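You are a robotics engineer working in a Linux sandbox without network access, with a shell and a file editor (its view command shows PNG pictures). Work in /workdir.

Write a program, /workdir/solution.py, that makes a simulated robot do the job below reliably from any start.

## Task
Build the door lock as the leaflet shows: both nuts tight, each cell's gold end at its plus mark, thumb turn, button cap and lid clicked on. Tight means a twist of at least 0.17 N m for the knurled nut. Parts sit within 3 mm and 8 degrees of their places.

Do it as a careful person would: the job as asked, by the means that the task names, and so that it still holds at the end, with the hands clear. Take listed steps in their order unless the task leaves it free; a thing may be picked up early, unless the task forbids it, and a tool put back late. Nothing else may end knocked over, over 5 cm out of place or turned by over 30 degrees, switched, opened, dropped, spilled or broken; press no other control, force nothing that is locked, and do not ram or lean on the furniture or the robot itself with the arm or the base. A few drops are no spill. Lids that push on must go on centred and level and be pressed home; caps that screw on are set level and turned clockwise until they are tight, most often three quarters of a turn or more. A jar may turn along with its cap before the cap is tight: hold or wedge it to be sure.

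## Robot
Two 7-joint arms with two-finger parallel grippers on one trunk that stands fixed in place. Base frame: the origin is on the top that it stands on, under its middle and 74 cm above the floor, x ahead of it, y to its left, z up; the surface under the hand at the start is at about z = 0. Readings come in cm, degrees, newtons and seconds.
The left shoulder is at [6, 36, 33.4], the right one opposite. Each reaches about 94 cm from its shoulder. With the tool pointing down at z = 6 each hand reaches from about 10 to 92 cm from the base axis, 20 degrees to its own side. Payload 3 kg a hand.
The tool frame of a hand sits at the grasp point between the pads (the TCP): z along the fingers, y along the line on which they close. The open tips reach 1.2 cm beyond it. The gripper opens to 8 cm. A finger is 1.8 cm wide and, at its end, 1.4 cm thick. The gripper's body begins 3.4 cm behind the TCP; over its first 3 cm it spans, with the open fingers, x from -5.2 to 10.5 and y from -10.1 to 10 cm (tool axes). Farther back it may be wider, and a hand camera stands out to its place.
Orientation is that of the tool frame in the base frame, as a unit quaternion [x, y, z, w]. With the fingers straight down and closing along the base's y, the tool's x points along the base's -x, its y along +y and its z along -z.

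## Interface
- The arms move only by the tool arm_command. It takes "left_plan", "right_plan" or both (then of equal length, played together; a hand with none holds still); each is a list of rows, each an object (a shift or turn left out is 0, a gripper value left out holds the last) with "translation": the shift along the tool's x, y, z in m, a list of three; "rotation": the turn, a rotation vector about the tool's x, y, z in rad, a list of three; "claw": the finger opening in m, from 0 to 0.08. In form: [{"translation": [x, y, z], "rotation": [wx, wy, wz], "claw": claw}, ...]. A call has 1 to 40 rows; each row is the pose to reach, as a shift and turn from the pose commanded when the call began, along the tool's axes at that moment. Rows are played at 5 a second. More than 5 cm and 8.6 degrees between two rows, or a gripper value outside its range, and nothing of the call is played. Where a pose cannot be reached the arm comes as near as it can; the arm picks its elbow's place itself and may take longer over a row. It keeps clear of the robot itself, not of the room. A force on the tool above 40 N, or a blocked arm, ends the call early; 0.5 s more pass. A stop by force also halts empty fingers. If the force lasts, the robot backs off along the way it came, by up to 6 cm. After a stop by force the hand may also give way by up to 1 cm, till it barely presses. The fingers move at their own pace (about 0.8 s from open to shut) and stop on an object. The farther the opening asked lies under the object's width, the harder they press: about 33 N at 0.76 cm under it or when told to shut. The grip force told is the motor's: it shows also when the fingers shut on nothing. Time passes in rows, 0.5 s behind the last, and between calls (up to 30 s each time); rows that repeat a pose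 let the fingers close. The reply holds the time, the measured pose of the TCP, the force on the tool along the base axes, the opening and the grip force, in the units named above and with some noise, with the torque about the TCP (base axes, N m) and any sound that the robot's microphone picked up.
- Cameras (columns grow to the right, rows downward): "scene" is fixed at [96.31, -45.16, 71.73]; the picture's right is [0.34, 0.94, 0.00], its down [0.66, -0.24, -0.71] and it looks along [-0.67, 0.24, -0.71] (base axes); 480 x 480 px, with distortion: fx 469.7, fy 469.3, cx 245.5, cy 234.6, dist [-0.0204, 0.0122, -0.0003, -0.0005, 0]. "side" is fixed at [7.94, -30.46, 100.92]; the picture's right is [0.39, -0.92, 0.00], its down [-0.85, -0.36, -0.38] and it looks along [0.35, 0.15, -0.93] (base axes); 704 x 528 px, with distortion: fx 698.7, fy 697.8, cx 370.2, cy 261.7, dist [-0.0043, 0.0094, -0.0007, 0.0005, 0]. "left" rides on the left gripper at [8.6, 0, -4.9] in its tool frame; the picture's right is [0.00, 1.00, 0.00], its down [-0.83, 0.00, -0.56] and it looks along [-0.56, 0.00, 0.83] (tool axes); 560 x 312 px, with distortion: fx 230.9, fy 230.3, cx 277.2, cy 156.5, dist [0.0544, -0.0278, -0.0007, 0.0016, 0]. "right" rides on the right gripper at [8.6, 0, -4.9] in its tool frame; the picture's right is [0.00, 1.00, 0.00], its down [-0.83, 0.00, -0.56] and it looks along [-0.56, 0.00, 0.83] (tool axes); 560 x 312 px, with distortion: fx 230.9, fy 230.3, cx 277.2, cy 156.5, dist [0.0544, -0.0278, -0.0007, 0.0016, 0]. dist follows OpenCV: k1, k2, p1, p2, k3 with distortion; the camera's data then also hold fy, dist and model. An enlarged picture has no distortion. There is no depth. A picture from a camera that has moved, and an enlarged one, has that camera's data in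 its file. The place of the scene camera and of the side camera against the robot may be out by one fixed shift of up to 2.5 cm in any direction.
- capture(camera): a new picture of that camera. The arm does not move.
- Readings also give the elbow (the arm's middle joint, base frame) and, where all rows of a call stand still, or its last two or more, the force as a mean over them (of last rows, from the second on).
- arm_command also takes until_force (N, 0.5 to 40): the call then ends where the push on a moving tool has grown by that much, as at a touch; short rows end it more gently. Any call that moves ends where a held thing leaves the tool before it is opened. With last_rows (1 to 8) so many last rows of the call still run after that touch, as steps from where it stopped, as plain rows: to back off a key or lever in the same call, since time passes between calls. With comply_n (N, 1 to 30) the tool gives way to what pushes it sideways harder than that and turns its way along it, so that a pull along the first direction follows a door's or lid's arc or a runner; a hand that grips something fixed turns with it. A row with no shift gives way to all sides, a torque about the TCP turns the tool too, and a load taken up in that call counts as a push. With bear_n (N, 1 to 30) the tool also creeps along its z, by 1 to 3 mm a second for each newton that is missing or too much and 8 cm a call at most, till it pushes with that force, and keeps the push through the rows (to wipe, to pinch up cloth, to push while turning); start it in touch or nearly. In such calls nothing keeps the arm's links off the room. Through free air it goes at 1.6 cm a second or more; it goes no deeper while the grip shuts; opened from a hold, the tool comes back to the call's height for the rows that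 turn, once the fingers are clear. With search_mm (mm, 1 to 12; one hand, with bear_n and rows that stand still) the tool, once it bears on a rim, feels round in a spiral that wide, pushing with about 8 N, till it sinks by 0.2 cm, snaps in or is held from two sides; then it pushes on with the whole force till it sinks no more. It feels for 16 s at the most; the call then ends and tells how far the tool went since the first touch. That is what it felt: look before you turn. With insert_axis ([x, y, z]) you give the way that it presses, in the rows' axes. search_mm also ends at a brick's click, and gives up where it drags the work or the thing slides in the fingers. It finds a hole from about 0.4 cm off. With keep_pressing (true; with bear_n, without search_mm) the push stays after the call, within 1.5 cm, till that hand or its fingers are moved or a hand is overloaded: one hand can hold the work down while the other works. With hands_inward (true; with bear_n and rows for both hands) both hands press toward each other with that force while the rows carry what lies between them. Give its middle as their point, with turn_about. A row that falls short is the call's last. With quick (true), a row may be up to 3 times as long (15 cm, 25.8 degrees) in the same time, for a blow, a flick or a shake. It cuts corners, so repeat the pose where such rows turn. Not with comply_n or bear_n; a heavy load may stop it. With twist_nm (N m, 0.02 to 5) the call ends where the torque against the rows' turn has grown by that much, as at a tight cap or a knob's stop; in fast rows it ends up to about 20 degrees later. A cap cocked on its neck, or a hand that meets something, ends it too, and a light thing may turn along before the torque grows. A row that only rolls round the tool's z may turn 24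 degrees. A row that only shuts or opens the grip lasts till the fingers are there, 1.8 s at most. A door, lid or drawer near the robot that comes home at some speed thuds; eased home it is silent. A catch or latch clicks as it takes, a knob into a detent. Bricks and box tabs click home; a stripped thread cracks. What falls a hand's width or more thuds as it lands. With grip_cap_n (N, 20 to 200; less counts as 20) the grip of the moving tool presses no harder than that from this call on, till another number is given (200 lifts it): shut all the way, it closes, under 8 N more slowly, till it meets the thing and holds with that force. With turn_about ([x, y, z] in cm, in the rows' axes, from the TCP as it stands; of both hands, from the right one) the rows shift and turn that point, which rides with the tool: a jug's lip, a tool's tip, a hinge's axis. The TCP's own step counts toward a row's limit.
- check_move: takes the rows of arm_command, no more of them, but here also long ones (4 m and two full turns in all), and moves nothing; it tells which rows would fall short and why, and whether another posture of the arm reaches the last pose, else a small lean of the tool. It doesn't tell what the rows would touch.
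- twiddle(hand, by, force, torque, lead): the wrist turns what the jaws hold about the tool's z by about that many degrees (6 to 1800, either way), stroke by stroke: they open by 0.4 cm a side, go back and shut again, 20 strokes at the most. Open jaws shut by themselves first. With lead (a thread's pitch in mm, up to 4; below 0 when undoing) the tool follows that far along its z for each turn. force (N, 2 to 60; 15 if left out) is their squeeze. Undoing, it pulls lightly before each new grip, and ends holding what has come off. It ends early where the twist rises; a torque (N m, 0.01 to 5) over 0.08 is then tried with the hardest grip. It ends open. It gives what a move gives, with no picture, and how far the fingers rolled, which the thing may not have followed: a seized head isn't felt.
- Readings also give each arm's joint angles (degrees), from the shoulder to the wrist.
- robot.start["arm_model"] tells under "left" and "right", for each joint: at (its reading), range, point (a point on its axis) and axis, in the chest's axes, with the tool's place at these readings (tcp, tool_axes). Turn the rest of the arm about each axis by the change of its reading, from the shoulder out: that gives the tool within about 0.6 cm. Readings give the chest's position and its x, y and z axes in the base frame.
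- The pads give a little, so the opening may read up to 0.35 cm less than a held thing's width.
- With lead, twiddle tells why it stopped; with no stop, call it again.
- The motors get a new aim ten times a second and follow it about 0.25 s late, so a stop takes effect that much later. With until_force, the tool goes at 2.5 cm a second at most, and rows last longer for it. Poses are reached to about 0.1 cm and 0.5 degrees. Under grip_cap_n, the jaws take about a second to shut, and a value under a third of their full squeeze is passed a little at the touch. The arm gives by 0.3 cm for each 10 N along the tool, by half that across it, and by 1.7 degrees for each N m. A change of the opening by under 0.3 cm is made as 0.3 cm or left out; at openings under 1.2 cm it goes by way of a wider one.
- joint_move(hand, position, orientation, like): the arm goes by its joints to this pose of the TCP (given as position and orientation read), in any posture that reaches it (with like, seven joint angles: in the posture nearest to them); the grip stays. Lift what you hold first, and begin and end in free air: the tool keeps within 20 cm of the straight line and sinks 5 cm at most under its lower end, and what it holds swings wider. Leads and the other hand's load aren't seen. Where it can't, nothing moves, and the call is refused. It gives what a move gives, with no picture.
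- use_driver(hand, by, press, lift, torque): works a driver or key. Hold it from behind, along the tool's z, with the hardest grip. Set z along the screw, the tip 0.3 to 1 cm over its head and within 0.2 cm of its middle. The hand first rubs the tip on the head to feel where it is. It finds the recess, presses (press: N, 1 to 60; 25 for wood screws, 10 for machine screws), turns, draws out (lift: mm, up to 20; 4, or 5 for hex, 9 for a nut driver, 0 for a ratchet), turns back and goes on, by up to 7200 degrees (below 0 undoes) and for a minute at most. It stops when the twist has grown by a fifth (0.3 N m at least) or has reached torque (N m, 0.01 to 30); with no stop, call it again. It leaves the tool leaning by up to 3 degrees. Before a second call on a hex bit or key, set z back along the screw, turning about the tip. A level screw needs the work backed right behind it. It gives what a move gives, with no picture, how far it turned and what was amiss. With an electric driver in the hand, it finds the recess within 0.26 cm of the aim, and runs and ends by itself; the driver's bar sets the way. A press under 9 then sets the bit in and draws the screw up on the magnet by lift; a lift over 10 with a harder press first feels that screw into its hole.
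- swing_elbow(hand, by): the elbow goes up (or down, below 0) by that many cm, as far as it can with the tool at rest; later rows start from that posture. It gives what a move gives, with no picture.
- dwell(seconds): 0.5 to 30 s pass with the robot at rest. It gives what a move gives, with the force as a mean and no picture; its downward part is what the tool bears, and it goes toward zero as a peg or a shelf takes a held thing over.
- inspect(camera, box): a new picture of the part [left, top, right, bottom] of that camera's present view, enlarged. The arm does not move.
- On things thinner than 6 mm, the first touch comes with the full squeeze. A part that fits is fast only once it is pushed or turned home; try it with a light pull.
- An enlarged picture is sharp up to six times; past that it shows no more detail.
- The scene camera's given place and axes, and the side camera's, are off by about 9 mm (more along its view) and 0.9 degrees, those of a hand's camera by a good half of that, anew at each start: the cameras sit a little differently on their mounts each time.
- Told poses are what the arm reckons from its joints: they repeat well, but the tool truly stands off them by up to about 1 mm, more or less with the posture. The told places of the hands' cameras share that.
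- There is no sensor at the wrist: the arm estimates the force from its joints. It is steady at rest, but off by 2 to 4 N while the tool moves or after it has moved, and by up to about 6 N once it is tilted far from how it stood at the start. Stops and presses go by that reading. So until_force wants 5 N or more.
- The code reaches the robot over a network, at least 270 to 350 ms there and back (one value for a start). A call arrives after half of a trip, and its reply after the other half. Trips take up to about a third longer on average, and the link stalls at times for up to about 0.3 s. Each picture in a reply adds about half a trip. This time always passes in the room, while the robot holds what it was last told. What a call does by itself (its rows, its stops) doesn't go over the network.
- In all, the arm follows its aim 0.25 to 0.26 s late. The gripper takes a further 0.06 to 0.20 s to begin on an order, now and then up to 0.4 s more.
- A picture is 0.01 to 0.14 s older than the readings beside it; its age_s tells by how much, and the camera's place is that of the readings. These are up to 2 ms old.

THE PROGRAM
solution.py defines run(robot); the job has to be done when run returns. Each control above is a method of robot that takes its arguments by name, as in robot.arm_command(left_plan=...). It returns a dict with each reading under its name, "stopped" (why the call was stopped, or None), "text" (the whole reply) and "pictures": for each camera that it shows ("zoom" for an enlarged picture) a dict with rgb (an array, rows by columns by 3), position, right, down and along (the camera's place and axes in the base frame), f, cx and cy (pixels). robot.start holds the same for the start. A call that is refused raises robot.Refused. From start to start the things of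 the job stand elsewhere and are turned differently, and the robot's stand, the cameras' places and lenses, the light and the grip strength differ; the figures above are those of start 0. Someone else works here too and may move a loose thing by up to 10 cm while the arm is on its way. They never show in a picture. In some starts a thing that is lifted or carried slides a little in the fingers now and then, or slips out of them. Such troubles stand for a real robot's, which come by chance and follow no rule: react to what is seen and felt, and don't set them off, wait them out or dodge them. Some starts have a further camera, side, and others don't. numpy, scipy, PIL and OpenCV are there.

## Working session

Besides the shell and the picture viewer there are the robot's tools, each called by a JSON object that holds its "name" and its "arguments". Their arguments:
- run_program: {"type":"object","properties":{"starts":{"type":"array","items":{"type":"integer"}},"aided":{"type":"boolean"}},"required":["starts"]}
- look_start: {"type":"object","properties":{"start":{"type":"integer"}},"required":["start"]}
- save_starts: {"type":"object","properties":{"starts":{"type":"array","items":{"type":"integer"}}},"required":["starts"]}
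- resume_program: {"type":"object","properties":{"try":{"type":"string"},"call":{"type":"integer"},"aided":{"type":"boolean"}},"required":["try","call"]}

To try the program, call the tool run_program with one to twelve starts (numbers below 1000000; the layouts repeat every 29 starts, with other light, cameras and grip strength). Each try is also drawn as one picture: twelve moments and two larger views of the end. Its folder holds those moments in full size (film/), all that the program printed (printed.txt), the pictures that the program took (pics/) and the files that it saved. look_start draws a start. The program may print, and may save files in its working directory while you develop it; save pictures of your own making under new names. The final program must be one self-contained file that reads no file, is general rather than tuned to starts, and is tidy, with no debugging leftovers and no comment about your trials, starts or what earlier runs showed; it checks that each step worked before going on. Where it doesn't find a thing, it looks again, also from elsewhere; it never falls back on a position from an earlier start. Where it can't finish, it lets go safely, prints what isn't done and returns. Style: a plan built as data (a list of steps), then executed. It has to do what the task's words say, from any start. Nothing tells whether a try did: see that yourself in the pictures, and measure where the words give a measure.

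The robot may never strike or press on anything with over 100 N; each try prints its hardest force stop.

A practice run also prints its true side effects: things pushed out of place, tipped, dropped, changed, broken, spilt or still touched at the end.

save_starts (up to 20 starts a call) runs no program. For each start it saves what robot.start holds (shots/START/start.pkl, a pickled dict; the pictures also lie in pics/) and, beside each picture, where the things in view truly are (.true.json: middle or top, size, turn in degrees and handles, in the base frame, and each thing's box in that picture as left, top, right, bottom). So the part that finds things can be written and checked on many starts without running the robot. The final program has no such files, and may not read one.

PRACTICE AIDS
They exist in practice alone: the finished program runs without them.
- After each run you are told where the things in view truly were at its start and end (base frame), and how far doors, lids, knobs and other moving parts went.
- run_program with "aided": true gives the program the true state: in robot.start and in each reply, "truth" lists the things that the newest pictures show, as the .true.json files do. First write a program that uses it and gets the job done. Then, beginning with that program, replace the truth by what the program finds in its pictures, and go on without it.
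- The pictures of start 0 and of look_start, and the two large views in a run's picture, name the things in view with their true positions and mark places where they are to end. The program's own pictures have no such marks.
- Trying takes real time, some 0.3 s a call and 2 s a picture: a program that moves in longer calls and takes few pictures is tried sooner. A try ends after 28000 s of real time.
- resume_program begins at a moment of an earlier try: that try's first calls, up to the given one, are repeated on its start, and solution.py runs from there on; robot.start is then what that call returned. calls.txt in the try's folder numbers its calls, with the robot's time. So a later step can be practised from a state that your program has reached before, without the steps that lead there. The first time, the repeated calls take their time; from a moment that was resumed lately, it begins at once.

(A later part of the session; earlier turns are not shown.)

```bash
cd /workdir && cat src/j_work.py && cat src/i_steps.py && cat exp/dev.py exp/full.py
```

```text
# ---------------------------------------------------------------- handling the parts
# How far a pose may be off its guess, along and about the axes.

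LYING = (0.4, 0.4, 0.04, 0.05, 0.05, 5)
STANDING = (0.2, 0.2, 0.15, 0.05, 0.05, 0.3)
SLIDING = (0.2, 0.2, 0.004, 0.05, 0.05, 0.3)
HELD_LEVEL = (0.5, 0.1, 0.5, 0.1, 0.1, 2)
HELD_TILTED = (0.5, 0.1, 0.5, 2, 12, 3)
SEATED = (0.3, 0.3, 0.3, 3, 3, 4)
SPIRAL = np.array([(r * np.cos(84 * r), r * np.sin(84 * r), -0.18) for r in 0.34 * np.sqrt(np.linspace(0, 1, 75))])
SOFT_GRIP_N = 24
NUT_TORQUE_NM = (0.21, 0.3)
NUT_LEAD = 0.1 / 360


class Builder(Station):
    """Carries out the steps.

    `carry` is what a hand holds now, with the hold as last seen, and `tried` the newest plan. `seated` holds for each
    step the Carry that has brought its part into the seat. `upset` tells that fitted parts may have been disturbed.
    """

    def __init__(self, robot):
        super().__init__(robot)
        self.planner = Planner(self.room, self.bench)
        self.carry = self.tried = None
        self.seated, self.upset = {}, False

    def in_seat(self, step):
        return step in self.seated and self.seated[step].thing in self.bench.things

    def undone(self, steps):
        return [step for step in steps if not (self.in_seat(step) and self.seated[step].fast)]

    def attempt(self, step, work):
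        """Clears the hands and looks for what has gone, then tries some work on a step and tells what that tells."""
        self.tried, self.room.daring = None, 0.0
        try:
            self.clear_hands()
            while self.bench.gaps:
                self.seek(self.bench.gaps.pop())
            return work()
        except SETBACKS as trouble:
            print(f'Trouble with the {step.kind.name}: {trouble}.')
            self.upset = True
            if self.tried:
                self.planner.shun(self.tried, 15 if isinstance(trouble, Snag) and not self.carry else 4)
        return False

    def make_way(self, steps):
        """Moves the parts that the growing lock would shut in to a better place, while it is still low."""
        def fetch(step, earlier):
            carry = self.plan(step, self.planner.shut_in(step, earlier), early=True)
            if carry:
                self.take(carry)
                self.set_down(sure=True)
            return not carry

        for k, step in enumerate(steps):
            any(self.attempt(step, partial(fetch, step, steps[:k])) for _ in range(5))

    def build(self, steps):
        """Works on the first step that is not done, till there is none."""
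        tries = Counter()
        while left := self.undone(steps):
            tries[left[0]] += 1
            if tries[left[0]] > 40:
                raise Impasse(f'the {left[0].kind.name} could not be fitted')
            if self.attempt(left[0], partial(self.advance, left[0])):
                self.planner.failed.clear()

    def advance(self, step):
        """Brings a step's part, or one that has fallen on the work, a move further; tells whether the step is done."""
        self.adopt(step)
        perched = [thing for thing in self.bench.things if thing.perched]
        if self.upset and not perched:
            return self.audit()
        if self.in_seat(step):
            self.go(self.arms[self.seated[step].hand], self.seated[step].put.above)
            return self.finish(step)
        for _ in range(2):
            if not (perched or self.bench.loose(step.kind)):
                self.seek(self.base.xy)
            things = [thing for thing in self.bench.things if thing.perched] or self.bench.loose(step.kind)
            carry = self.plan(step, things)
            if carry:
                break
            for thing in things:
                self.bench.forget(thing)
                self.seek(self.bench.gaps.pop())
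        else:
            raise Impasse(f'no hand can take the {step.kind.name}' if things else f'the {step.kind.name} is not to be found')
        self.upset |= carry.thing.perched
        if carry.push is not None:
            return self.nudge(carry)
        self.take(carry)
        if carry.direct:
            self.seated[step] = self.fit_in(step)
            return self.finish(step)
        if carry.thing.fallen:
            self.planner.shun(carry, 2)
        return self.set_down(sure=not carry.thing.fallen)

    def adopt(self, step):
        """Counts a nut that is found upright on its stud as seated, since it cannot be lifted off the thread."""
        seat = self.base.at @ step.seat
        for thing in self.bench.loose(step.kind) if step.sink else ():
            off = inv(seat) @ thing.at @ thing.kind.rest
            if norm(off[:2, 3]) < 0.4 and off[2, 3] < step.entry and tilt_of(off) < 10:
                self.bench.things.remove(thing)
                nut, start = Thing(step.kind, seat, fitted=True), seat @ shift(z=step.stop)
                carry = self.planner.direct(step, nut, start, start, self.planner.fitting(step, start))
                self.bench.things.append(nut)
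                trace('adopted', untwist(off), carry and carry.hand)
                if not carry:
                    raise Impasse('no hand can turn the nut')
                self.seated[step] = replace(carry, turned=max(step.sink - off[2, 3], 0) / NUT_LEAD)

    def plan(self, step, things, early=False):
        self.tried = self.planner.best(step, things, early)
        carry = self.tried; carry and trace('==', carry.thing.kind.name, 'direct' if carry.direct else 'nudging' if carry.push is not None else 'clearing' if carry.thing.perched else 'righting' if tilt_of(carry.put.part) > 3 else 'relay', carry.hand, carry.cost, carry.width, np.degrees(np.arccos(-carry.hold[2, 2])), self.link.readings['t'], 'daring', self.room.daring, 'early' * early)
        return self.tried

    def audit(self):
        """Looks whether the parts that only rest in their seats are still there; one that is not is to be fitted anew."""
        def lies_open(thing):
            return not blocked(thing.middle + [0, 0, 999], thing.middle[None], self.bench.solids(thing.xy, 0, [thing, self.base]))[0]

        things = [self.seated[step].thing for step in self.seated if self.in_seat(step) and step.finish in ('', 'press')]
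        misses, pictures = {thing: 0 for thing in things if lies_open(thing)}, []
        while misses and len(pictures) < 3:
            arm = self.go_look(np.mean([thing.middle for thing in misses], axis=0), (25, 30), earlier=pictures)
            arm.grip(8)
            pictures.append(arm.picture())
            for thing in [thing for thing in misses if self.shows(arm, pictures[-1], thing) > 0.6]:
                misses[thing] += 1
                if self.is_seated(arm, thing, self.base, inv(self.base.at) @ thing.at):
                    del misses[thing]
        trace('audit', len(things), len(pictures), [(t.kind.name, n) for t, n in misses.items()])
        self.upset = False
        for thing in filter(misses.get, misses):
            self.bench.things.remove(thing)
            known = list(self.bench.things)
            self.seek(thing.xy)
            if all(norm(found.middle - thing.middle) < 0.35 for found in self.bench.things if found not in known):
                self.bench.things = [*known, thing]

    # -- taking and putting

    def come_over(self, carry):
        """Brings the hand close over a thing and makes sure how it lies; gives the tool's pose for taking it."""
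        arm, thing, kind = self.arms[carry.hand], carry.thing, carry.thing.kind

        def confirm():
            if thing in self.bench.things and not thing.perched and not self.examine(arm, thing):
                self.bench.forget(thing)
            if thing not in self.bench.things or thing.kind is not kind or norm(apply(thing.at - carry.take.part, kind.points)).max() > 2:
                raise Trouble('it does not lie as it did')

        self.go(arm, carry.take.above)
        arm.grip(carry.take.opening)
        thing.at = carry.take.part
        self.notice(arm)
        confirm()
        hold = carry.hold @ shift(y=carry.side)
        tool = thing.at @ hold
        self.approach(arm, raised(tool, max(thing.points[:, 2].max() + TIP + 1, tool[2, 3] + 2.5)))
        if thing.strayed:
            confirm()
        view = self.view(arm, arm.close_up(thing.surround(0.3)), thing)
        at, edges = fit([view], thing.kind.solids, thing.at, LYING)
        trace('near', untwist(inv(thing.at) @ at), edges, truly(self.link, kind.part, at @ kind.rest))
        if edges < 0.35:
            self.phantoms.append(thing.middle)
            self.bench.forget(thing)
            raise Trouble('it is not under the hand')
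        thing.at = at
        if hand_gap(at @ hold, hand_boxes(carry.take.opening), self.bench.skin(thing.xy, 12 + kind.radius, [thing])) < -0.1:
            raise Snag('there is no room for the fingers')
        return at @ hold

    def take(self, carry):
        arm, thing = self.arms[carry.hand], carry.thing
        self.approach(arm, self.come_over(carry))
        width = arm.grip(0, SOFT_GRIP_N)
        self.carry = replace(carry, width=width)
        arm.load = max(EMPTY_HAND, norm(apply(inv(carry.hold), thing.kind.points)).max() + 1)
        trace('grip', untwist(inv(thing.at @ carry.hold) @ arm.at), width, carry.width, arm.reading('grip_force'))
        if not -0.2 - (0.4 if thing.perched else 0.14) * carry.width < width - carry.width < 0.3 + thing.perched:
            self.let_go(arm, carry.take.opening, thing.at)
            if thing.perched:
                self.bench.forget(thing)
            raise Trouble('the fingers did not get it right')
        self.rise(arm, thing.kind.lift)

    def nudge(self, carry):
        """Shoves a thing gently with the shut fingertips; it then has to be found again."""
        arm, thing = self.arms[carry.hand], carry.thing
        self.planner.shun(carry, 10)
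        arm.grip(0)
        self.go(arm, carry.take.above)
        tool = thing.at @ carry.hold
        self.approach(arm, shift(z=2) @ tool)
        arm.line(tool, 0.25, until_force=8)
        stopped = arm.line(shift(*carry.push) @ arm.aim, 0.25, until_force=10)
        trace('nudged', carry.push, (arm.at - tool)[:3, 3], stopped)
        self.bench.forget(thing)
        arm.line(shift(*-0.3 * carry.push / norm(carry.push)) @ arm.aim)

    def approach(self, arm, goal):
        if arm.line(goal, 0.5, until_force=12):
            raise Snag('the hand met something')

    def look_in_hand(self, arm):
        """Sets the hold right by a picture, since a part may lie off the middle, or slide or tip in the fingers."""
        carry, thing = self.carry, self.carry.thing
        if abs(arm.width - carry.width) > 0.2 + 0.1 * carry.width:
            raise Trouble('it has slipped')
        thing.at = arm.at @ inv(carry.hold)
        view = self.view(arm, arm.close_up(thing.surround(0.5)), thing)
        tool, solids = view[0].tool, placed(thing.kind.solids, inv(carry.hold))

        def best_fit(spread, tips=(0,)):
            starts = (tool @ turn(y=tip) @ shift(z=slid) for tip in tips for slid in (0, 0.45))
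            return max((fit([view], solids, tool, spread, 0.5, start) for start in starts), key=lambda found: found[1])

        level, tilted = best_fit(HELD_LEVEL), best_fit(HELD_TILTED)
        if max(level[1], tilted[1]) < 0.7:
            tilted = best_fit(HELD_TILTED, (0, -15, 15, -30, 30))
        seen, edges = tilted if tilted[1] > level[1] + 0.08 else level
        trace('in hand', untwist(inv(tool) @ level[0]), level[1], untwist(inv(tool) @ tilted[0]), tilted[1], arm.width)
        if edges > 0.4:
            carry.hold = carry.hold @ inv(seen) @ tool
        if edges <= 0.4 or tilt_of(inv(seen) @ tool) > 15:
            raise Trouble('it lies askew in the fingers')

    def let_go(self, arm, opening, at):
        self.carry.thing.at, self.carry, arm.load = at, None, 0.0
        arm.release(opening)

    def set_down(self, sure):
        """Puts the held thing on the table. Unless it is sure to stay as it is put, it has to be found again."""
        arm, thing, put = self.arms[self.carry.hand], self.carry.thing, self.carry.put
        self.go(arm, put.above)
        with suppress(Trouble):
            self.look_in_hand(arm)
        goal = put.part @ self.carry.hold
        if not arm.line(shift(z=1.5) @ goal, 0.5, until_force=10):
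            arm.line(shift(z=-0.1) @ goal, 0.2, until_force=8)
        trace('set down', (arm.at - goal)[:3, 3], arm.reading('force'))
        self.let_go(arm, put.opening, put.part)
        if not sure or (arm.at - goal)[2, 3] > 0.6:
            self.bench.forget(thing)
        self.rise(arm)

    def clear_hands(self):
        """Puts aside what a hand still holds, or notes that it has gone."""
        if self.carry:
            arm, thing = self.arms[self.carry.hand], self.carry.thing
            if arm.grip(0, SOFT_GRIP_N) < 0.3:
                trace('DROPPED', thing.kind.name, arm.at[:3, 3], [(T[:3, 3].round(1).tolist(), t) for T, t in true_now(self.link, thing.kind.part)])
                self.let_go(arm, 3, pose((*arm.at[:2, 3], 0)))
                self.bench.forget(thing)
            else:
                self.rise(arm, thing.kind.lift)
                self.carry = self.planner.aside(self.carry) or replace(self.carry, put=self.carry.take)
                self.set_down(sure=False)

    def withdraw(self):
        """Sets down what a hand still holds and takes both hands away from the work."""
        for move in 2 * [self.clear_hands, *(partial(self.park, arm) for arm in self.arms.values())]:
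            with suppress(*SETBACKS):
                move()

    # -- fitting

    def host(self, step):
        """What the step's part is set on, and that thing's pose in the base's frame."""
        return (self.bench.first(COVER), COVER_SEAT) if step.kind is CAP else (self.base, np.eye(4))

    def sight(self, arm, picture, host):
        """The pose at which a picture shows a host; the cover counts as a piece of the base once it is on."""
        covers = [thing for thing in self.bench.things if thing.kind is COVER and thing.fitted and thing is not host]
        view, solids = self.view(arm, picture, host, *covers), host.kind.solids + placed(COVER.solids, COVER_SEAT) * len(covers)
        for spread in (STANDING, SLIDING):
            seen, edges = fit([view], solids, host.at, spread)
            trace('host', untwist(inv(host.at) @ seen), edges)
            if edges > 0.35 and abs((seen - host.at)[2, 3]) < 0.22:
                return seen
        return host.at

    def fit_in(self, step):
        """Brings the held part into its seat, lets it go and gives the Carry that did so."""
        carry, arm = self.carry, self.arms[self.carry.hand]
        host, home = self.host(step)
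        self.go(arm, carry.put.above)
        carry.clicks = self.link.clicks
        for _ in range(2):
            place = self.line_up(arm, step, host, inv(self.base.at @ home) @ carry.put.part)
            if self.lower(arm, step, place) or self.is_caught(arm, step):
                break
        else:
            raise Trouble('it does not go into its seat')
        if step.sink:
            place[:2, 3] = (arm.at @ inv(carry.hold))[:2, 3]
            self.stroke(arm, place, carry)
        self.let_go(arm, carry.put.opening, shift(z=-step.stop) @ place)
        carry.thing.fitted = True
        return carry

    def is_caught(self, arm, step):
        """Lifts a part that has not gone down into its seat; tells whether a thread holds it there all the same."""
        start = arm.aim
        if step.sink and arm.line(shift(z=0.8) @ start, 0.12, until_force=12):
            trace('caught', (arm.at - start)[:3, 3], arm.reading('force'))
            arm.line(start)
            return True
        arm.line(shift(z=step.entry + 2.3) @ start)
        return False

    def line_up(self, arm, step, host, seat):
        """Holds the part near its seat, sees both in one view and brings it over the seat; tells where to let it go."""
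        over = shift(z=step.entry - step.stop)
        asides = np.arange(2 * step.kind.radius - 7.6, 0, -1.5)
        hover = shift(z=2.3 if len(asides) else 1.3) @ over
        tool = hover @ host.at @ seat @ self.carry.hold
        aside = next((x for x in asides if arm.can_reach(tool @ shift(-x))), 0)
        arm.line(tool @ shift(-aside))
        self.look_in_hand(arm)
        place = self.sight(arm, arm.picture(), host) @ seat
        place = pose(place[:3, 3], yaw_of(place))
        if aside:
            arm.line(hover @ place @ self.carry.hold)
        self.approach(arm, shift(z=0.4) @ over @ place @ self.carry.hold)
        trace('over seat', untwist(inv(arm.aim) @ arm.at), arm.reading('force'))
        return place

    def lower(self, arm, step, place):
        """Lowers the part by feel; where it catches, slides it round in a spiral. Tells whether it got down."""
        goal, level, pieces = place @ self.carry.hold, np.inf, []
        off = np.zeros(3)
        while True:
            stopped = arm.line(shift(*off[:2], -0.1) @ goal, 0.12, until_force=8)
            off = (arm.at - goal)[:3, 3]
            trace('down', stopped, off, arm.reading('force'), truly(self.link, step.kind, place))
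            if arm.width < 0.3:
                raise Trouble('it has slipped')
            if off[2] < step.slack:
                arm.line(shift(*off) @ goal)
                return True
            if off[2] < level - 0.1:
                level, pieces = off[2], np.array_split(off * [level < np.inf, level < np.inf, 1] + SPIRAL, 5)
            if not pieces:
                return False
            stopped = arm.path([shift(*point) @ goal for point in pieces.pop(0)], until_force=14)
            off = (arm.at - goal)[:3, 3]
            trace('slid', stopped, off, arm.reading('force'))

    def finish(self, step):
        """Makes a seated part fast, draws the hand back and looks at the result."""
        carry = self.seated[step]
        arm, fast = self.arms[carry.hand], True
        if step.finish == 'screw':
            fast = self.screw(arm, step, carry)
        elif step.finish:
            fast = all(self.press(arm, carry.thing, spot, carry.clicks + (step.finish == 'click')) for spot in step.spots)
        self.rise(arm)
        host, home = self.host(step)
        seat = inv(self.base.at @ home) @ shift(z=-step.stop) @ carry.put.part
        carry.thing.at = host.at @ seat
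        arms = itertools.chain([arm], (self.go_look(carry.thing.at[:3, 3], (distance,)) for distance in (22, 30)))
        carry.rounds += 1
        if not fast and carry.rounds > 1 or not any(self.is_seated(looking, carry.thing, host, seat) for looking in arms):
            self.bench.forget(carry.thing)
            raise Trouble('it is not in its seat')
        if not fast:
            raise Trouble('it is not fast')
        carry.fast = True
        return True

    def press(self, arm, thing, spot, clicks):
        """Presses a part with the shut fingertips; tells whether it went down and the clicks have been heard."""
        top = tool_at(apply(thing.at, [0, spot, thing.kind.height + TIP]), yaw_of(arm.aim @ POINTING_DOWN))
        over = shift(z=1.2) @ top
        if arm.width > 0.3:
            arm.line(raised(arm.aim, over[2, 3]))
            arm.grip(0)
        arm.line(over, 1)
        for across, force in ((0, 29), (0.4, 31), (-0.4, 31), (0, 35)):
            arm.line(top @ shift(across, 0, 1.5), 0.1, until_force=force)
            down = (arm.at - top)[2, 3] < 0.32 and self.link.clicks >= clicks
            trace('pressed', (arm.at - top)[:3, 3], arm.reading('force'), self.link.clicks - clicks, truly(self.link, thing.kind, thing.at))
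            arm.line(over)
            if down:
                return True
        return False

    def stroke(self, arm, nut, carry):
        """Turns the gripped nut clockwise about its axis; tells by how much, and whether it stalled."""
        start, roll = arm.aim, carry.put.roll
        stalled = arm.path([nut @ pose((0, 0, -angle * NUT_LEAD), -angle) @ inv(nut) @ start
                            for angle in np.linspace(0, roll, 2 + int(roll / 8))[1:]],
                           twist_nm=float(np.clip(0.009 * arm.reading('grip_force'), *NUT_TORQUE_NM)))
        turned = untwist(inv(start) @ arm.at)[5]
        carry.turned += turned
        trace('stroke', turned, stalled, (arm.at - nut)[:3, 3], arm.reading('force'), arm.reading('ft_torque'), arm.width, truly(self.link, NUT, nut))
        return turned, stalled

    def screw(self, arm, step, carry):
        """Turns the nut down stroke by stroke; tells whether it stands the twist, with fresh grips as well."""
        nut, stalls, limit = carry.thing.at, 0, carry.turned + 1.5 * step.sink / NUT_LEAD
        arm.grip(carry.put.opening)
        while carry.turned < limit:
            height = max(step.sink - carry.turned * NUT_LEAD, 0)
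            start = shift(z=height) @ nut @ holding(NUT.grips[0], 0)
            arm.roll(untwist(inv(arm.aim) @ start)[5])
            arm.line(start)
            held = arm.grip(0) > NUT.grips[0].width - 0.7
            turned, stalled = self.stroke(arm, nut, carry) if held else (0, False)
            stalls = stalled * (1 + stalls * (turned < 30))
            arm.grip(carry.put.opening)
            if not held or stalls >= (2 if height < 0.07 else 5):
                trace('screwed', carry.turned, stalls, self.link.readings['t'])
                return held
        return False

    def is_seated(self, arm, thing, host, seat):
        """Whether a close look shows a part in its seat on the host, and the right way round."""
        picture = arm.close_up(thing.surround(4))
        seen = self.sight(arm, picture, host)
        at, edges = fit([self.view(arm, picture, thing)], thing.kind.solids, seen @ seat, SEATED)
        off = untwist(inv(seen @ seat) @ at)
        colours, reversed_colours = (likeness(picture, thing.kind, at @ way) for way in EITHER_WAY)
        trace('seated', off, edges, colours, reversed_colours, truly(self.link, thing.kind, host.at @ seat))
        return edges > 0.45 and colours > max(0.35, reversed_colours - 0.15) and np.all(np.abs(off) < (0.5, 0.5, 0.6, 7, 7, 8))


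def run(robot):
    builder = B[0] = Builder(robot)
    steps = leaflet_steps((1, 1, 1, 1))
    try:
        steps = leaflet_steps(builder.survey())
        builder.make_way(steps)
        builder.build(steps)
    except (Impasse, *SETBACKS) as trouble:
        print(f'Stopped: {trouble}.')
    finally:
        builder.withdraw()
    left = builder.undone(steps)
    print('Not done: ' + ', '.join(step.kind.name for step in left) if left else 'The lock is built.')


# ---------------------------------------------------------------- the leaflet's steps

@dataclass(eq=False)
class Step:
    """A part and its seat in the base's frame.

    The part meets its guides `entry` above the seat and is let go `stop` above it. `finish` is what makes it fast,
    and `spots` are the places along its y at which it is pressed, one after the other.
    """
    kind: Kind
    seat: np.ndarray
    entry: float
    finish: str = ''
    stop: float = 0.0
    spots: tuple = (0.0,)

    @property
    def slack(self):
        """How far short the part may stop and still be in its guides; a cell rests on its springs."""
        return 0.35 if self.finish == 'press' else min(0.3, 0.45 * (self.entry - self.stop))

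    @property
    def sink(self):
        """How far the part goes down on a thread."""
        return self.stop if self.finish == 'screw' else 0.0


COVER_SEAT = shift(4.3, 0, DECK)
COVER_TOP = DECK + 3.4


def leaflet_steps(plus_ends):
    """The plan, for a holder with its plus marks at these ends (1 or -1 along y).

    A cell is pressed down at its plus end first, so that the nub does not catch on the holder's wall.
    """
    return [*(Step(CELL, pose((x, 0, DECK), 90 - 90 * end), 1.0, 'press', 0.65, (2.9, -2.9)) for x, end in zip(SLOTS, plus_ends)),
            Step(BUZZER, shift(*RING, DECK), 0.4),
            Step(BOLT, shift(BOLT_PIN[0] + 2.14, BOLT_PIN[1], DECK), 1.05),
            Step(BOARD, shift(1.3, -3.22, 2.2), 0.75),
            Step(MOTOR, shift(*CRADLE, DECK), 0.4),
            Step(LARGE_GEAR, shift(*SPINDLE, 2.2), 4.55),
            Step(SMALL_GEAR, shift(*POST, 2.2), 1.75),
            Step(COVER, COVER_SEAT, 5.1),
            *(Step(NUT, shift(*stud, COVER_TOP), 0.9, 'screw', 0.6) for stud in STUDS),
            Step(CAP, COVER_SEAT @ shift(*STEM, 3.4), 0.65, 'click'),
            Step(TURN, shift(*SPINDLE, DECK + 4.6), 0.5, 'click'),
            Step(LID, shift(-6.3, 0, DECK), 3.4, 'click')]

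import pickle, time as _time, traceback
LOG=[]; NOTE=['']; CALLS=[0]
def said(link): return ' | '.join(l for l in link.readings['text'].split('\n') if not l.startswith(('t:','left_','right_','chest','left joints','right joints')))[:700]
def _f(a):
    if isinstance(a,np.ndarray): return '['+' '.join(f'{x:.2f}' for x in a.ravel())+']'
    return f'{a:.2f}' if isinstance(a,(float,np.floating)) else str(a)
_TR=open('trace.txt','w')
def trace(*a): _print(f'{CALLS[0]}:',*map(_f,a),file=_TR,flush=True); NOTE[0]=a[0]
_call=Link.call; SAID=['']
def _logged(self,control,**k):
    CALLS[0]+=1
    try: r=_call(self,control,**k)
    except Refusal as e:
        CALLS[0]-=1; trace('REFUSED',control,str(e)[-70:],np.array(k.get('position',[0.])),np.array(k.get('like',[0.]))); raise
    SAID[0]=said(self)+' '+str({n:r.get(n) for h in HANDS if h+'_plan' in k for n in (h+'_position',h+'_force',h+'_joint angles')})
    if r.get('heard') or r.get('stopped') and 'as much as was asked' not in str(r['stopped']): trace('   >>',control,r.get('heard'),str(r.get('stopped'))[:200])
    for c,p in r.get('pictures',{}).items():
        LOG.append(dict(call=CALLS[0],cam=k.get('camera'),box=k.get('box'),pic=dict(p,rgb=cv2.imencode('.png',p['rgb'])[1]),read={a:b for a,b in self.readings.items() if a not in('pictures','arm_model')},state=STATE()))
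    return r
Link.call=_logged
B=[None]; TALL=[None]
_moved=LEAFLET_STAND.moved
def _mv(T): TALL[0]=T; return _moved(T)
LEAFLET_STAND.moved=_mv
def STATE():
    b=B[0]
    return b and dict(things=[(t.kind.name,t.at.copy(),t.fitted,t.kind.rest.tolist() if t.perched else t.kind.part.lies.index(t.kind)) for t in b.bench.things],mount={h:a.mount.copy() for h,a in b.arms.items()},leaflet=1,tall=TALL[0])
def save(): pickle.dump(LOG,open('log.pkl','wb'))
_KIND={'dead bolt':BOLT,'round buzzer':BUZZER,'worm motor':MOTOR,'large gear':LARGE_GEAR,'small gear':SMALL_GEAR,'circuit board':BOARD,'lock cover':COVER,'teal cell':CELL,'knurled nut':NUT,'thumb turn':TURN,'red button cap':CAP,'battery lid':LID}
def truth_things(robot):
    out={}
    for t in robot.start['truth']:
        if t['name'] in _KIND:
            k=_KIND[t['name']]; z=t['centre'][2]-t['size'][2]/2; T=pose((*t['centre'][:2],z if z>.12 else 0),t['yaw'])
            out[tuple(t['centre'])]=Thing(k,T@shift(-1.12) if k is MOTOR else T)
    return list(out.values())
def true_now(link,kind):
    out=[]
    for t in link.readings.get('truth',[]):
        if _KIND.get(t['name']) is kind.part:
            T=pose(t['centre'],t['yaw'])@shift(z=-t['size'][2]/2); out.append((T@shift(-1.12) if kind is MOTOR else T,t.get('tilt',0)))
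    return out
def truth_of(link,part): return [(t['centre'],t['tilt'] if 'tilt' in t else 0) for t in link.readings.get('truth',[]) if _KIND.get(t['name']) is part]
def truly(link,kind,at):
    c=true_now(link,kind)
    if not c: return ''
    T,tilt=min(c,key=lambda T:norm((T[0]-at)[:3,3])); d=(at-T)[:3,3]
    return f"{'TRUE' if norm(d)<1.2 else 'FALSE'} {_f(d)} {wrap(yaw_of(at)-yaw_of(T),kind.period):.0f} tilt {tilt}"
def _tinit(self,*a): Exception.__init__(self,*a); trace('   !! trouble:',*a,*([SAID[0]] if 'where it was sent' in a[0] or 'met something' in a[0] else []))
Trouble.__init__=_tinit

_print=print
def print(*a):
    import sys
    e=sys.exc_info()[1]
    if e is not None and not isinstance(e,(Trouble,Impasse)): trace('Traceback',traceback.format_exc()); _print('EXC',traceback.format_exc()[-400:])
    elif not str(a[0]).startswith('Trouble with'): _print(*a); trace('PRINT',*a)

_run=run
def run(robot):
    c0=_time.process_time()
    for c,p in robot.start['pictures'].items(): LOG.append(dict(call=-1-len(LOG),cam=c,box=None,pic=dict(p,rgb=cv2.imencode('.png',p['rgb'])[1]),read={a:v for a,v in robot.start.items() if a not in('pictures','arm_model')},state=None))
    try: _run(robot)
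    except Exception: trace(traceback.format_exc()); print('CRASH',traceback.format_exc()[-300:])
    save(); trace('END cpu',_time.process_time()-c0)
```

```bash
cd /workdir && sed -n 275,305p src/e_vision.py && sed -n 365,400p src/e_vision.py && cat src/h_look.py
```

```text
    """Which of the kinds the view shows at about the guess, and its level pose; None if it shows none of them.

    The kind and pose that account for the most edges win; the first kind, at the guess, has a start, and needs
    less proof if it is `known` to have lain there.
    """
    picture, found, slack = view[0], [], 4 if len(kinds) > 1 or kinds[0].part is not kinds[0] else 0.05
    for kind in kinds:
        best = 0
        for start in [guess] * (kind is kinds[0]) + [at for _, at in spot(picture, kind, guess[:3, 3], 1.5, z=guess[2, 3])]:
            for doubt in kind.doubts:
                at, edges = fit([view], kind.solids, start @ doubt, (0.8, 0.8, 0.03 + slack / 40, slack, slack, 8), 0.5)
                colours, count = likeness(picture, kind, at) + 0.2, len(outline(picture, kind.solids, at, view[1])[0])
                best = max(best, edges * colours)
                LAST.append((kind, edges, edges * colours, at, count))
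                expected = kind is kinds[0] and abs(wrap(yaw_of(at) - yaw_of(guess), kind.period)) < 30
                ease = 0.75 if known and expected and norm((at - guess)[:2, 3]) < 0.8 else 1
                plain = edges > 0.8 and (kind.part is kind or colours > 0.5)
                fair = edges * colours > ease * (0.6 if kind.part in (BUZZER, TURN) else 0.38)
                if plain or fair and edges > (0.52 if kind.radius < 3 else 0.4):
                    yaw = yaw_of(guess) + wrap(yaw_of(at) - yaw_of(guess), kind.period)
                    weight = count * (edges - 0.5 + 0.07 * expected) * colours * 1.5 ** np.sign(marks_shown(picture, kind, at))
                    found.append((weight, kind, pose((*at[:2, 3], guess[2, 3]), yaw)))
            if best > 0.75:
                break
    return max(found, key=lambda item: item[0])[1:] if found else None


LAST = []


# ---------------------------------------------------------------- finding a part that lies anyhow
def discover(views, part, middle, reach, solids, phantoms):
    """How far views from several sides can be trusted to show a part near a point, among solids, with its kind and pose.

    From a trust of 1 up there is no doubt. `phantoms` are places where a part was seen before but proved not to be.
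    """
    step = max(0.25, part.radius / 12)
    line = np.arange(-reach, reach, step)
    grid = np.stack(np.meshgrid(line, line, np.arange(0.3, 10, step)), -1).reshape(-1, 3)
    grid = grid[norm(grid[:, :2]) < reach] + [*middle[:2], 0]
    grid = grid[depth_in(grid, solids) < 0]
    scans = [Scan(picture, grid, step * 0.7) for picture, _ in views]
    starts = []
    for kind, tilt in itertools.product(part.lies, TILTS):
        for yaw in np.arange(0, kind.period if tilt is TILTS[0] else 360, 15 if tilt is TILTS[0] else 30):
            at = pose(middle, yaw) @ tilt @ shift(*-kind.middle)
            scores = sum(scan.scores(kind, at) for scan in scans) / len(scans)
            starts.append((scores.max() * (1 if tilt is TILTS[0] else 0.95), kind, shift(*grid[scores.argmax()] - middle) @ at))
    found = []
    for score, kind, at in sorted(starts, key=lambda start: -start[0])[:40]:
        centre = shift(*kind.middle)
        at = fit(views, placed(kind.solids, inv(centre)), at @ centre, (0.6, 0.6, 0.6, 15, 15, 15), 0.5)[0] @ inv(centre)
        core, skin = apply(at, kind.core), apply(at, kind.skin)
        sunk = np.mean((depth_in(core, solids) > 0.1) | (core[:, 2] < -0.1))
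        afloat = min(skin[:, 2].min(), -depth_in(skin, solids).max()) > 0.35
        edges, colours, count = proof(views, kind, at)
        trust = min(edges / 0.64, colours / 0.66) - 0.5 * afloat - 0.2 * sum(norm(skin.mean(0) - p) < 1 for p in phantoms)
        LAST.append((kind, edges, colours, at, count, sunk, score))
        if sunk < (0.3 if part in (COVER, LID) else 0.1) and edges * (colours + 0.2) > 0.45 and trust > 0.5:
            found.append((trust >= 1, count * (edges - 0.4) * (colours + 0.2), trust, kind, at))
    return max(found, key=lambda item: item[:2])[2:] if found else (0, None, None)


# ---------------------------------------------------------------- how a hand's camera sits on its mount

def mount_by_fingers(picture, opening, mount=None):
    """The camera's offset from its told pose that lays the fingers on their edges in the picture."""


# ---------------------------------------------------------------- looking round

LOOSE = sorted((RACK, *PARTS), key=lambda kind: -kind.radius)
FACING_THE_ROBOT = range(-165, 0, 15)


class Station:
    """The robot at its table: moves the hands about and keeps track of what lies where.

    `suspects` are lacking parts as seen with little trust, and `phantoms` the places at which such a sight proved wrong.
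    """

    def __init__(self, robot):
        self.room, self.bench = Room(), Bench()
        self.link = Link(robot, self.room)
        self.arms = {hand: Arm(hand, self.link, self.room) for hand in HANDS}
        self.surveyed, self.suspects, self.phantoms = False, [], []

    @property
    def base(self):
        return self.bench.first(BASE)

    # -- moving

    def rise(self, arm, height=CLEAR_HEIGHT):
        """Draws the hand back from the work, gently at first; by its joints if it cannot go straight."""
        if arm.at[2, 3] < height - 0.5:
            start, end = arm.aim[2, 3], height + 2 * abs(arm.aim[2, 0])
            levels = start + np.cumsum([GENTLE] * 4 + [1.2] + [2.5] * 8)
            with suppress(Shortfall):
                arm.path([raised(arm.aim, level) for level in (*levels[levels < end], end)])
            if arm.at[2, 3] < height - 1.5:
                arm.swing(arm.overhead)

    def waits(self, hand):
        return np.abs(JOINT_WEIGHT * (self.room.posture[hand] - self.room.parked[hand])).max() < 15

    def park(self, arm):
        if not self.waits(arm.name):
            self.rise(arm)
            arm.travel(self.room.parked[arm.name])

    def go(self, arm, posture):
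        if not arm.load:
            self.rise(arm)
        self.park(self.arms[OTHER[arm.name]])
        arm.travel(posture)

    def go_look(self, point, distances, hands=HANDS, yaws=range(0, 360, 45), leans=(30, 15, 0), earlier=()):
        """Brings a hand's camera over a point, from another side than in the earlier pictures, and gives that arm."""
        options = []
        for hand, distance, lean, yaw in itertools.product(hands, distances, leans, yaws):
            tool = tool_at((0, 0, 0), yaw + yaw_of(self.base.at), lean)
            tool = shift(*(point - apply(tool @ MOUNT, [0, 0, distance]))) @ tool
            q, cost = self.room.choices(hand, tool)
            if len(q):
                alike = sum(20 * np.exp(-(tilt_of(inv(picture.at) @ tool @ MOUNT) / 25) ** 2) for picture in earlier)
                options.append((cost[0] + alike + (yaw % 180 > 0) + abs(leans[0] - lean) / 8 + 3 * self.waits(hand), hand, q[0]))
        if not options:
            raise Trouble('no hand can look there')
        _, hand, q = min(options, key=lambda option: option[0])
        self.go(self.arms[hand], q)
        return self.arms[hand]

    # -- seeing

    def view(self, arm, picture, thing, *its_parts):
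        """A picture with the solids that may hide parts of a thing in it."""
        return picture, [*self.bench.solids(thing.xy, thing.kind.radius + 10, [thing, *its_parts]),
                         *placed(finger_solids(arm.width), picture.tool)]

    def in_sight(self, arm, picture, points, without=()):
        """Which points show well in a hand's picture."""
        eye = picture.at[:3, 3]
        local = apply(inv(picture.at), points)
        clear = picture.inside(picture.pixels(local), 3) & (norm(local[:, :2]) < 1.4 * local[:, 2])
        clear &= norm((points - eye)[:, :2]) < 1.3 * (eye - points)[:, 2]
        solids = [*self.bench.solids(eye, 99, without), *self.room.tall, *placed(finger_solids(arm.width), picture.tool)]
        clear[clear] = ~blocked(eye, points[clear], solids) & ~self.room.hides(eye, points[clear], arm.name)
        return clear

    def shows(self, arm, picture, thing):
        """The share of a thing's top that would show in the picture; none if the picture's border cuts it."""
        if not picture.inside(picture.project(thing.surround(0))).all():
            return 0.0
        top = apply(thing.at, np.vstack(list(probes(thing.kind)[0].values())) + [0, 0, 0.05])
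        return self.in_sight(arm, picture, top, [thing]).mean()

    def examine(self, arm, thing, margin=1.0):
        """Takes a close look at where a thing is thought to be and sets its pose right; tells whether it is there."""
        picture = arm.close_up(thing.surround(margin + thing.strayed / 2))
        kinds = sorted(thing.kind.part.lies if thing.strayed else [thing.kind], key=lambda kind: kind is not thing.kind)
        LAST[:] = []
        guess = pose((*thing.xy, self.bench.ground(thing)), yaw_of(thing.at))
        found = identify(self.view(arm, picture, thing), kinds, guess, thing in self.bench.things)
        trace('examine', thing.kind.name, thing.at[:3, 3], yaw_of(thing.at), found and round(tilt_of(found[0].rest)), [f'{tilt_of(k.rest):.0f}:{e:.2f}/{s:.2f}' for k, e, s, *_ in LAST], truly(self.link, thing.kind.part, found[1] @ found[0].rest if found else thing.at))
        if found:
            thing.kind, thing.at = found
        return bool(found)

    def notice(self, arm):
        """Forgets the things that have left their places in the hand's view, and adds those that are lacking."""
        picture = arm.picture()
        for thing in [t for t in self.bench.things if t.kind.part in PARTS and not (t.fitted or t.perched)]:
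            unlike = likeness(picture, thing.kind, thing.at) < 0.4 or abs(thing.at[2, 3] - self.bench.ground(thing)) > 0.3
            if unlike and self.shows(arm, picture, thing) > 0.9 and not self.examine(arm, thing):
                self.bench.forget(thing)
        eye = picture.at[:3, 3]
        picture.account_for([*self.bench.solids(eye, 99), *self.room.tall, *placed(finger_solids(arm.width), picture.tool)])
        for part in filter(self.bench.lacks, LOOSE):
            hits = [(score + 0.1 * (kind is part), Thing(kind, at)) for kind in (part.lies if self.surveyed else [part])
                    for score, at in spot(picture, kind, eye, 1.3 * eye[2], self.bench.lacks(part) + 2,
                                          usable=lambda points: self.in_sight(arm, picture, points)) if score > 0.36]
            tried = []
            for score, thing in sorted(hits, key=lambda hit: -hit[0]):
                if (self.bench.lacks(part) and all(norm(thing.xy - xy) > 1.2 for xy in tried) and self.bench.has_room(thing)
                        and self.shows(arm, picture, thing) > 0.75):
                    tried.append(thing.xy)
                    trace('  hit', part.name, tilt_of(thing.kind.rest), score)
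                    thing.strayed = self.surveyed
                    if self.examine(arm, thing) and self.bench.has_room(thing):
                        self.bench.things.append(thing)
                        picture.account_for(thing.solids)
        return picture

    def search(self, kinds, around):
        """Looks over the table, near a point first and then again from other heights, till none of these kinds is lacking."""
        grid = apply(self.base.at, list(itertools.product(range(-66, 67, 3), range(-33, 43, 3), [0.7])))
        grid = grid[~blocked(np.array([*self.base.xy, 999]), grid, self.base.solids + self.room.tall)]
        grid = grid[cdist(grid, list(SHOULDER.values())).min(1) < 95]
        for distances in ((30, 35), (23, 40)):
            unseen = grid
            while len(unseen) > len(grid) / 60 and any(map(self.bench.lacks, kinds)):
                worth = (cdist(unseen, unseen) < 18) @ np.exp(-norm(unseen[:, :2] - around[:2]) / 20)
                target = unseen[worth.argmax()]
                unseen = unseen[norm(unseen - target) > 6]
                with suppress(Trouble):
                    arm = self.go_look(target, distances)
                    trace('station', arm.name, apply(inv(self.base.at), target), self.link.readings['t'])
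                    unseen = unseen[~self.in_sight(arm, self.notice(arm), unseen)]

    def glance(self, xy):
        """Looks down on a place for lacking parts, and trusts only those that lie well clear of other things."""
        known = list(self.bench.things)
        with suppress(Trouble):
            self.notice(self.go_look(np.array([*xy, 0.7]), (30, 35)))
        self.bench.things = [thing for thing in self.bench.things if thing in known or self.bench.clearance(thing) > 1.5]

    def study(self, xy, reach=7.5, earlier=()):
        """Looks at a place from three sides for the parts that are lacking, however they lie; again if in doubt."""
        middle, pictures, views = np.array([*xy, 2.5]), list(earlier), []
        span = reach + max(part.radius for part in PARTS if self.bench.lacks(part))
        solids = [*self.bench.solids(xy, span + 3), *self.room.tall]
        for leans in ((30, 15), (5, 15), (5, 15)):
            with suppress(Trouble):
                arm = self.go_look(middle, (span + 23, span + 19), leans=leans, earlier=pictures)
                arm.grip(8)
                pictures.append(arm.close_up(circle(*middle, span)))
                views.append((pictures[-1], solids + placed(finger_solids(arm.width), pictures[-1].tool)))
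        for part in filter(self.bench.lacks, PARTS) if len(views) > 1 else ():
            LAST[:] = []
            trust, kind, at = discover(views, part, middle, reach, solids, self.phantoms)
            trace('study', part.name, middle, len(views), trust, reach, kind and (round(tilt_of(kind.rest)), apply(at, kind.middle).round(1).tolist(), round(tilt_of(at))), [f'{e:.2f}/{c:.2f}' for k, e, c, *_ in sorted(LAST, key=lambda x: -x[1] * x[2])[:3]], truth_of(self.link, part))
            if trust >= 1:
                self.bench.things.append(self.bench.stray(kind, at))
            elif trust:
                self.suspects.append((trust, self.bench.stray(kind, at)))
                if not earlier:
                    self.study(apply(at, kind.middle)[:2], 2.5, pictures)

    def seek(self, around):
        """Looks for the parts that have gone from a place: there, on the things near it, on the table, and on the rest."""
        tops = [*apply(self.base.at, [(x, 0, 0) for x in (-8, 0, 8)])[:, :2],
                *(t.xy for t in self.bench.things if t.kind in (COVER, LID, RACK) and not t.fitted)]
        tops.sort(key=lambda xy: norm(xy - around))
        near, far = ([partial(self.study, xy) for xy in tops if low < norm(xy - around) <= high] for low, high in ((4, 18), (18, 999)))
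        self.suspects = []
        for look in (partial(self.glance, around), partial(self.study, around), *near, partial(self.search, PARTS, around), *far):
            if any(map(self.bench.lacks, PARTS)):
                look()
        for _, thing in sorted(self.suspects, key=lambda suspect: -suspect[0]):
            if self.bench.lacks(thing.kind.part):
                self.bench.things.append(thing)

    # -- getting to know the place

    def survey(self):
        """Finds the base, the leaflet and the parts, and tells at which end of each slot the plus mark is."""
        leaflet = self.find_base()
        for arm in sorted(self.arms.values(), key=lambda arm: self.waits(arm.name)):
            plus_ends = next(filter(None, (self.calibrate(arm, way) for way in (0, 15, 30, 8, 22))), None)
            if not plus_ends:
                raise Trouble(f'the {arm.name} camera does not show the base clearly')
            self.notice(arm)
        self.room.tall = [LEAFLET_STAND.moved(self.base.at @ leaflet)]
        self.bench.fixed = np.array([point for point in self.room.tall[0].skin(0.5) if point[2] < 7])
        self.search(LOOSE, self.base.xy)
        self.surveyed = True
        return plus_ends

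    def find_base(self):
        """Finds the base in any picture and makes sure of it from above; tells the leaflet's pose in its frame."""
        pictures, guesses = [Picture(data) for data in self.link.robot.start['pictures'].values()], []
        for attempt in range(6):
            guesses += [hit for picture in pictures for hit in spot(picture, BASE, (35, 0), 55, yaws=FACING_THE_ROBOT)[:1]]
            guesses.sort(key=lambda hit: hit[0])
            trace('base', [round(g[0], 2) for g in guesses])
            pictures = []
            with suppress(Trouble):
                if not guesses or guesses[-1][0] < 0.65 - 0.05 * attempt:
                    pictures = self.draw_back(15 * attempt)
                    continue
                guess = guesses.pop()[1]
                self.bench.things = [Thing(BASE, guess, True)]
                self.room.furnish(guess, BEHIND_BASE.moved(guess))
                pictures = [self.go_look(apply(guess, [0, 13, 0]), (38, 44), yaws=range(10 * attempt, 360, 45)).picture()]
                base = self.locate(pictures[0], guess)
                leaflet, shown = spot_leaflet(pictures[0], base, placed(finger_solids(8), pictures[0].tool))
                trace('leaflet', untwist(inv(base) @ leaflet), shown)
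                if shown < 14 - 3 * attempt:
                    continue
                self.base.at = base
                self.room.furnish(base, LEAFLET_STAND.moved(leaflet))
                return inv(base) @ leaflet
        raise Trouble('the base and the leaflet are not to be found')

    def draw_back(self, swing):
        """Takes the hands up and outward, and gives new pictures from all cameras."""
        for arm in self.arms.values():
            arm.travel(folded(arm.q[0] + swing * np.sign(SHOULDER[arm.name][1]), *FOLDS[3]))
        return [Picture(self.link.call('capture', camera=name)['pictures'][name]) for name in self.link.robot.start['pictures']]

    def locate(self, picture, guess):
        """The pose of the base, which stands near a guess and is turned about the same; its slots look all alike."""
        view = picture, placed(finger_solids(8), picture.tool)
        starts = [guess, *(at for _, at in spot(picture, BASE, guess[:3, 3], 6, 2, yaw_of(guess) + np.arange(-10, 11, 5))[:2])]
        fits = [fit([view], BASE.solids, at @ shift(1.8 * slots), (3, 2, 0.3, 1, 1, 4), 1.3) for at in starts for slots in range(-2, 3)]
        trace('locate base', [(untwist(inv(guess) @ f[0])[[0, 1, 5]].round(1).tolist(), round(f[1], 2)) for f in sorted(fits, key=lambda f: -f[1])[:3]])
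        at, edges = max(fits, key=lambda found: found[1], default=(None, 0))
        if edges < 0.56:
            raise Trouble('the base is not in view')
        return pose((*at[:2, 3], 0), yaw_of(at))

    def calibrate(self, arm, way):
        """Finds how the camera sits on the hand, from the fingers and the level base, and reads the plus marks."""
        with suppress(Trouble):
            self.go_look(self.base.at[:3, 3], (23, 27), [arm.name], range(way, 360, 45))
            arm.grip(7)
            whole = arm.picture()
            arm.mount, _ = mount_by_fingers(whole, arm.width)
            whole.at = whole.tool @ MOUNT @ arm.mount
            base = self.locate(whole, self.base.at)
            holder, works = (arm.close_up(apply(base, [(x * side, y, 2) for x in (0, 11) for y in (-6, 6)])) for side in (-1, 1))
            marks = arm.close_up(apply(arm.at, np.vstack([m.points for m in finger_marks(arm.width)])))
            views = [(picture, placed(finger_solids(arm.width), picture.tool)) for picture in (whole, holder, works)]
            for _ in range(3):
                arm.mount, fingers = mount_by_fingers(marks, arm.width, arm.mount)
                for picture, _ in views:
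                    picture.at = picture.tool @ MOUNT @ arm.mount
                seen, edges = fit(views, BASE.solids, base, (1, 1, 1, 2, 2, 3))
                arm.mount = mount_by_base(whole, seen)
                base = whole.tool @ MOUNT @ arm.mount @ inv(whole.at) @ seen
            gold = [[sample(shade(holder, 'gold'), holder.project(apply(seen, plus_mark(slot, end)))[None]).mean()
                     for end in (1, -1)] for slot in SLOTS]
            lead = np.array(gold) @ [1, -1]
            trace('calibrated', arm.name, untwist(arm.mount), base[:3, 3], yaw_of(base), seen[2, 3], fingers, edges, lead)
            if fingers > 0.35 and edges > 0.6 and np.abs(lead).min() > 0.25:
                self.base.at = pose((*base[:2, 3], 0), yaw_of(base))
                return np.sign(lead).tolist()
        return None
```

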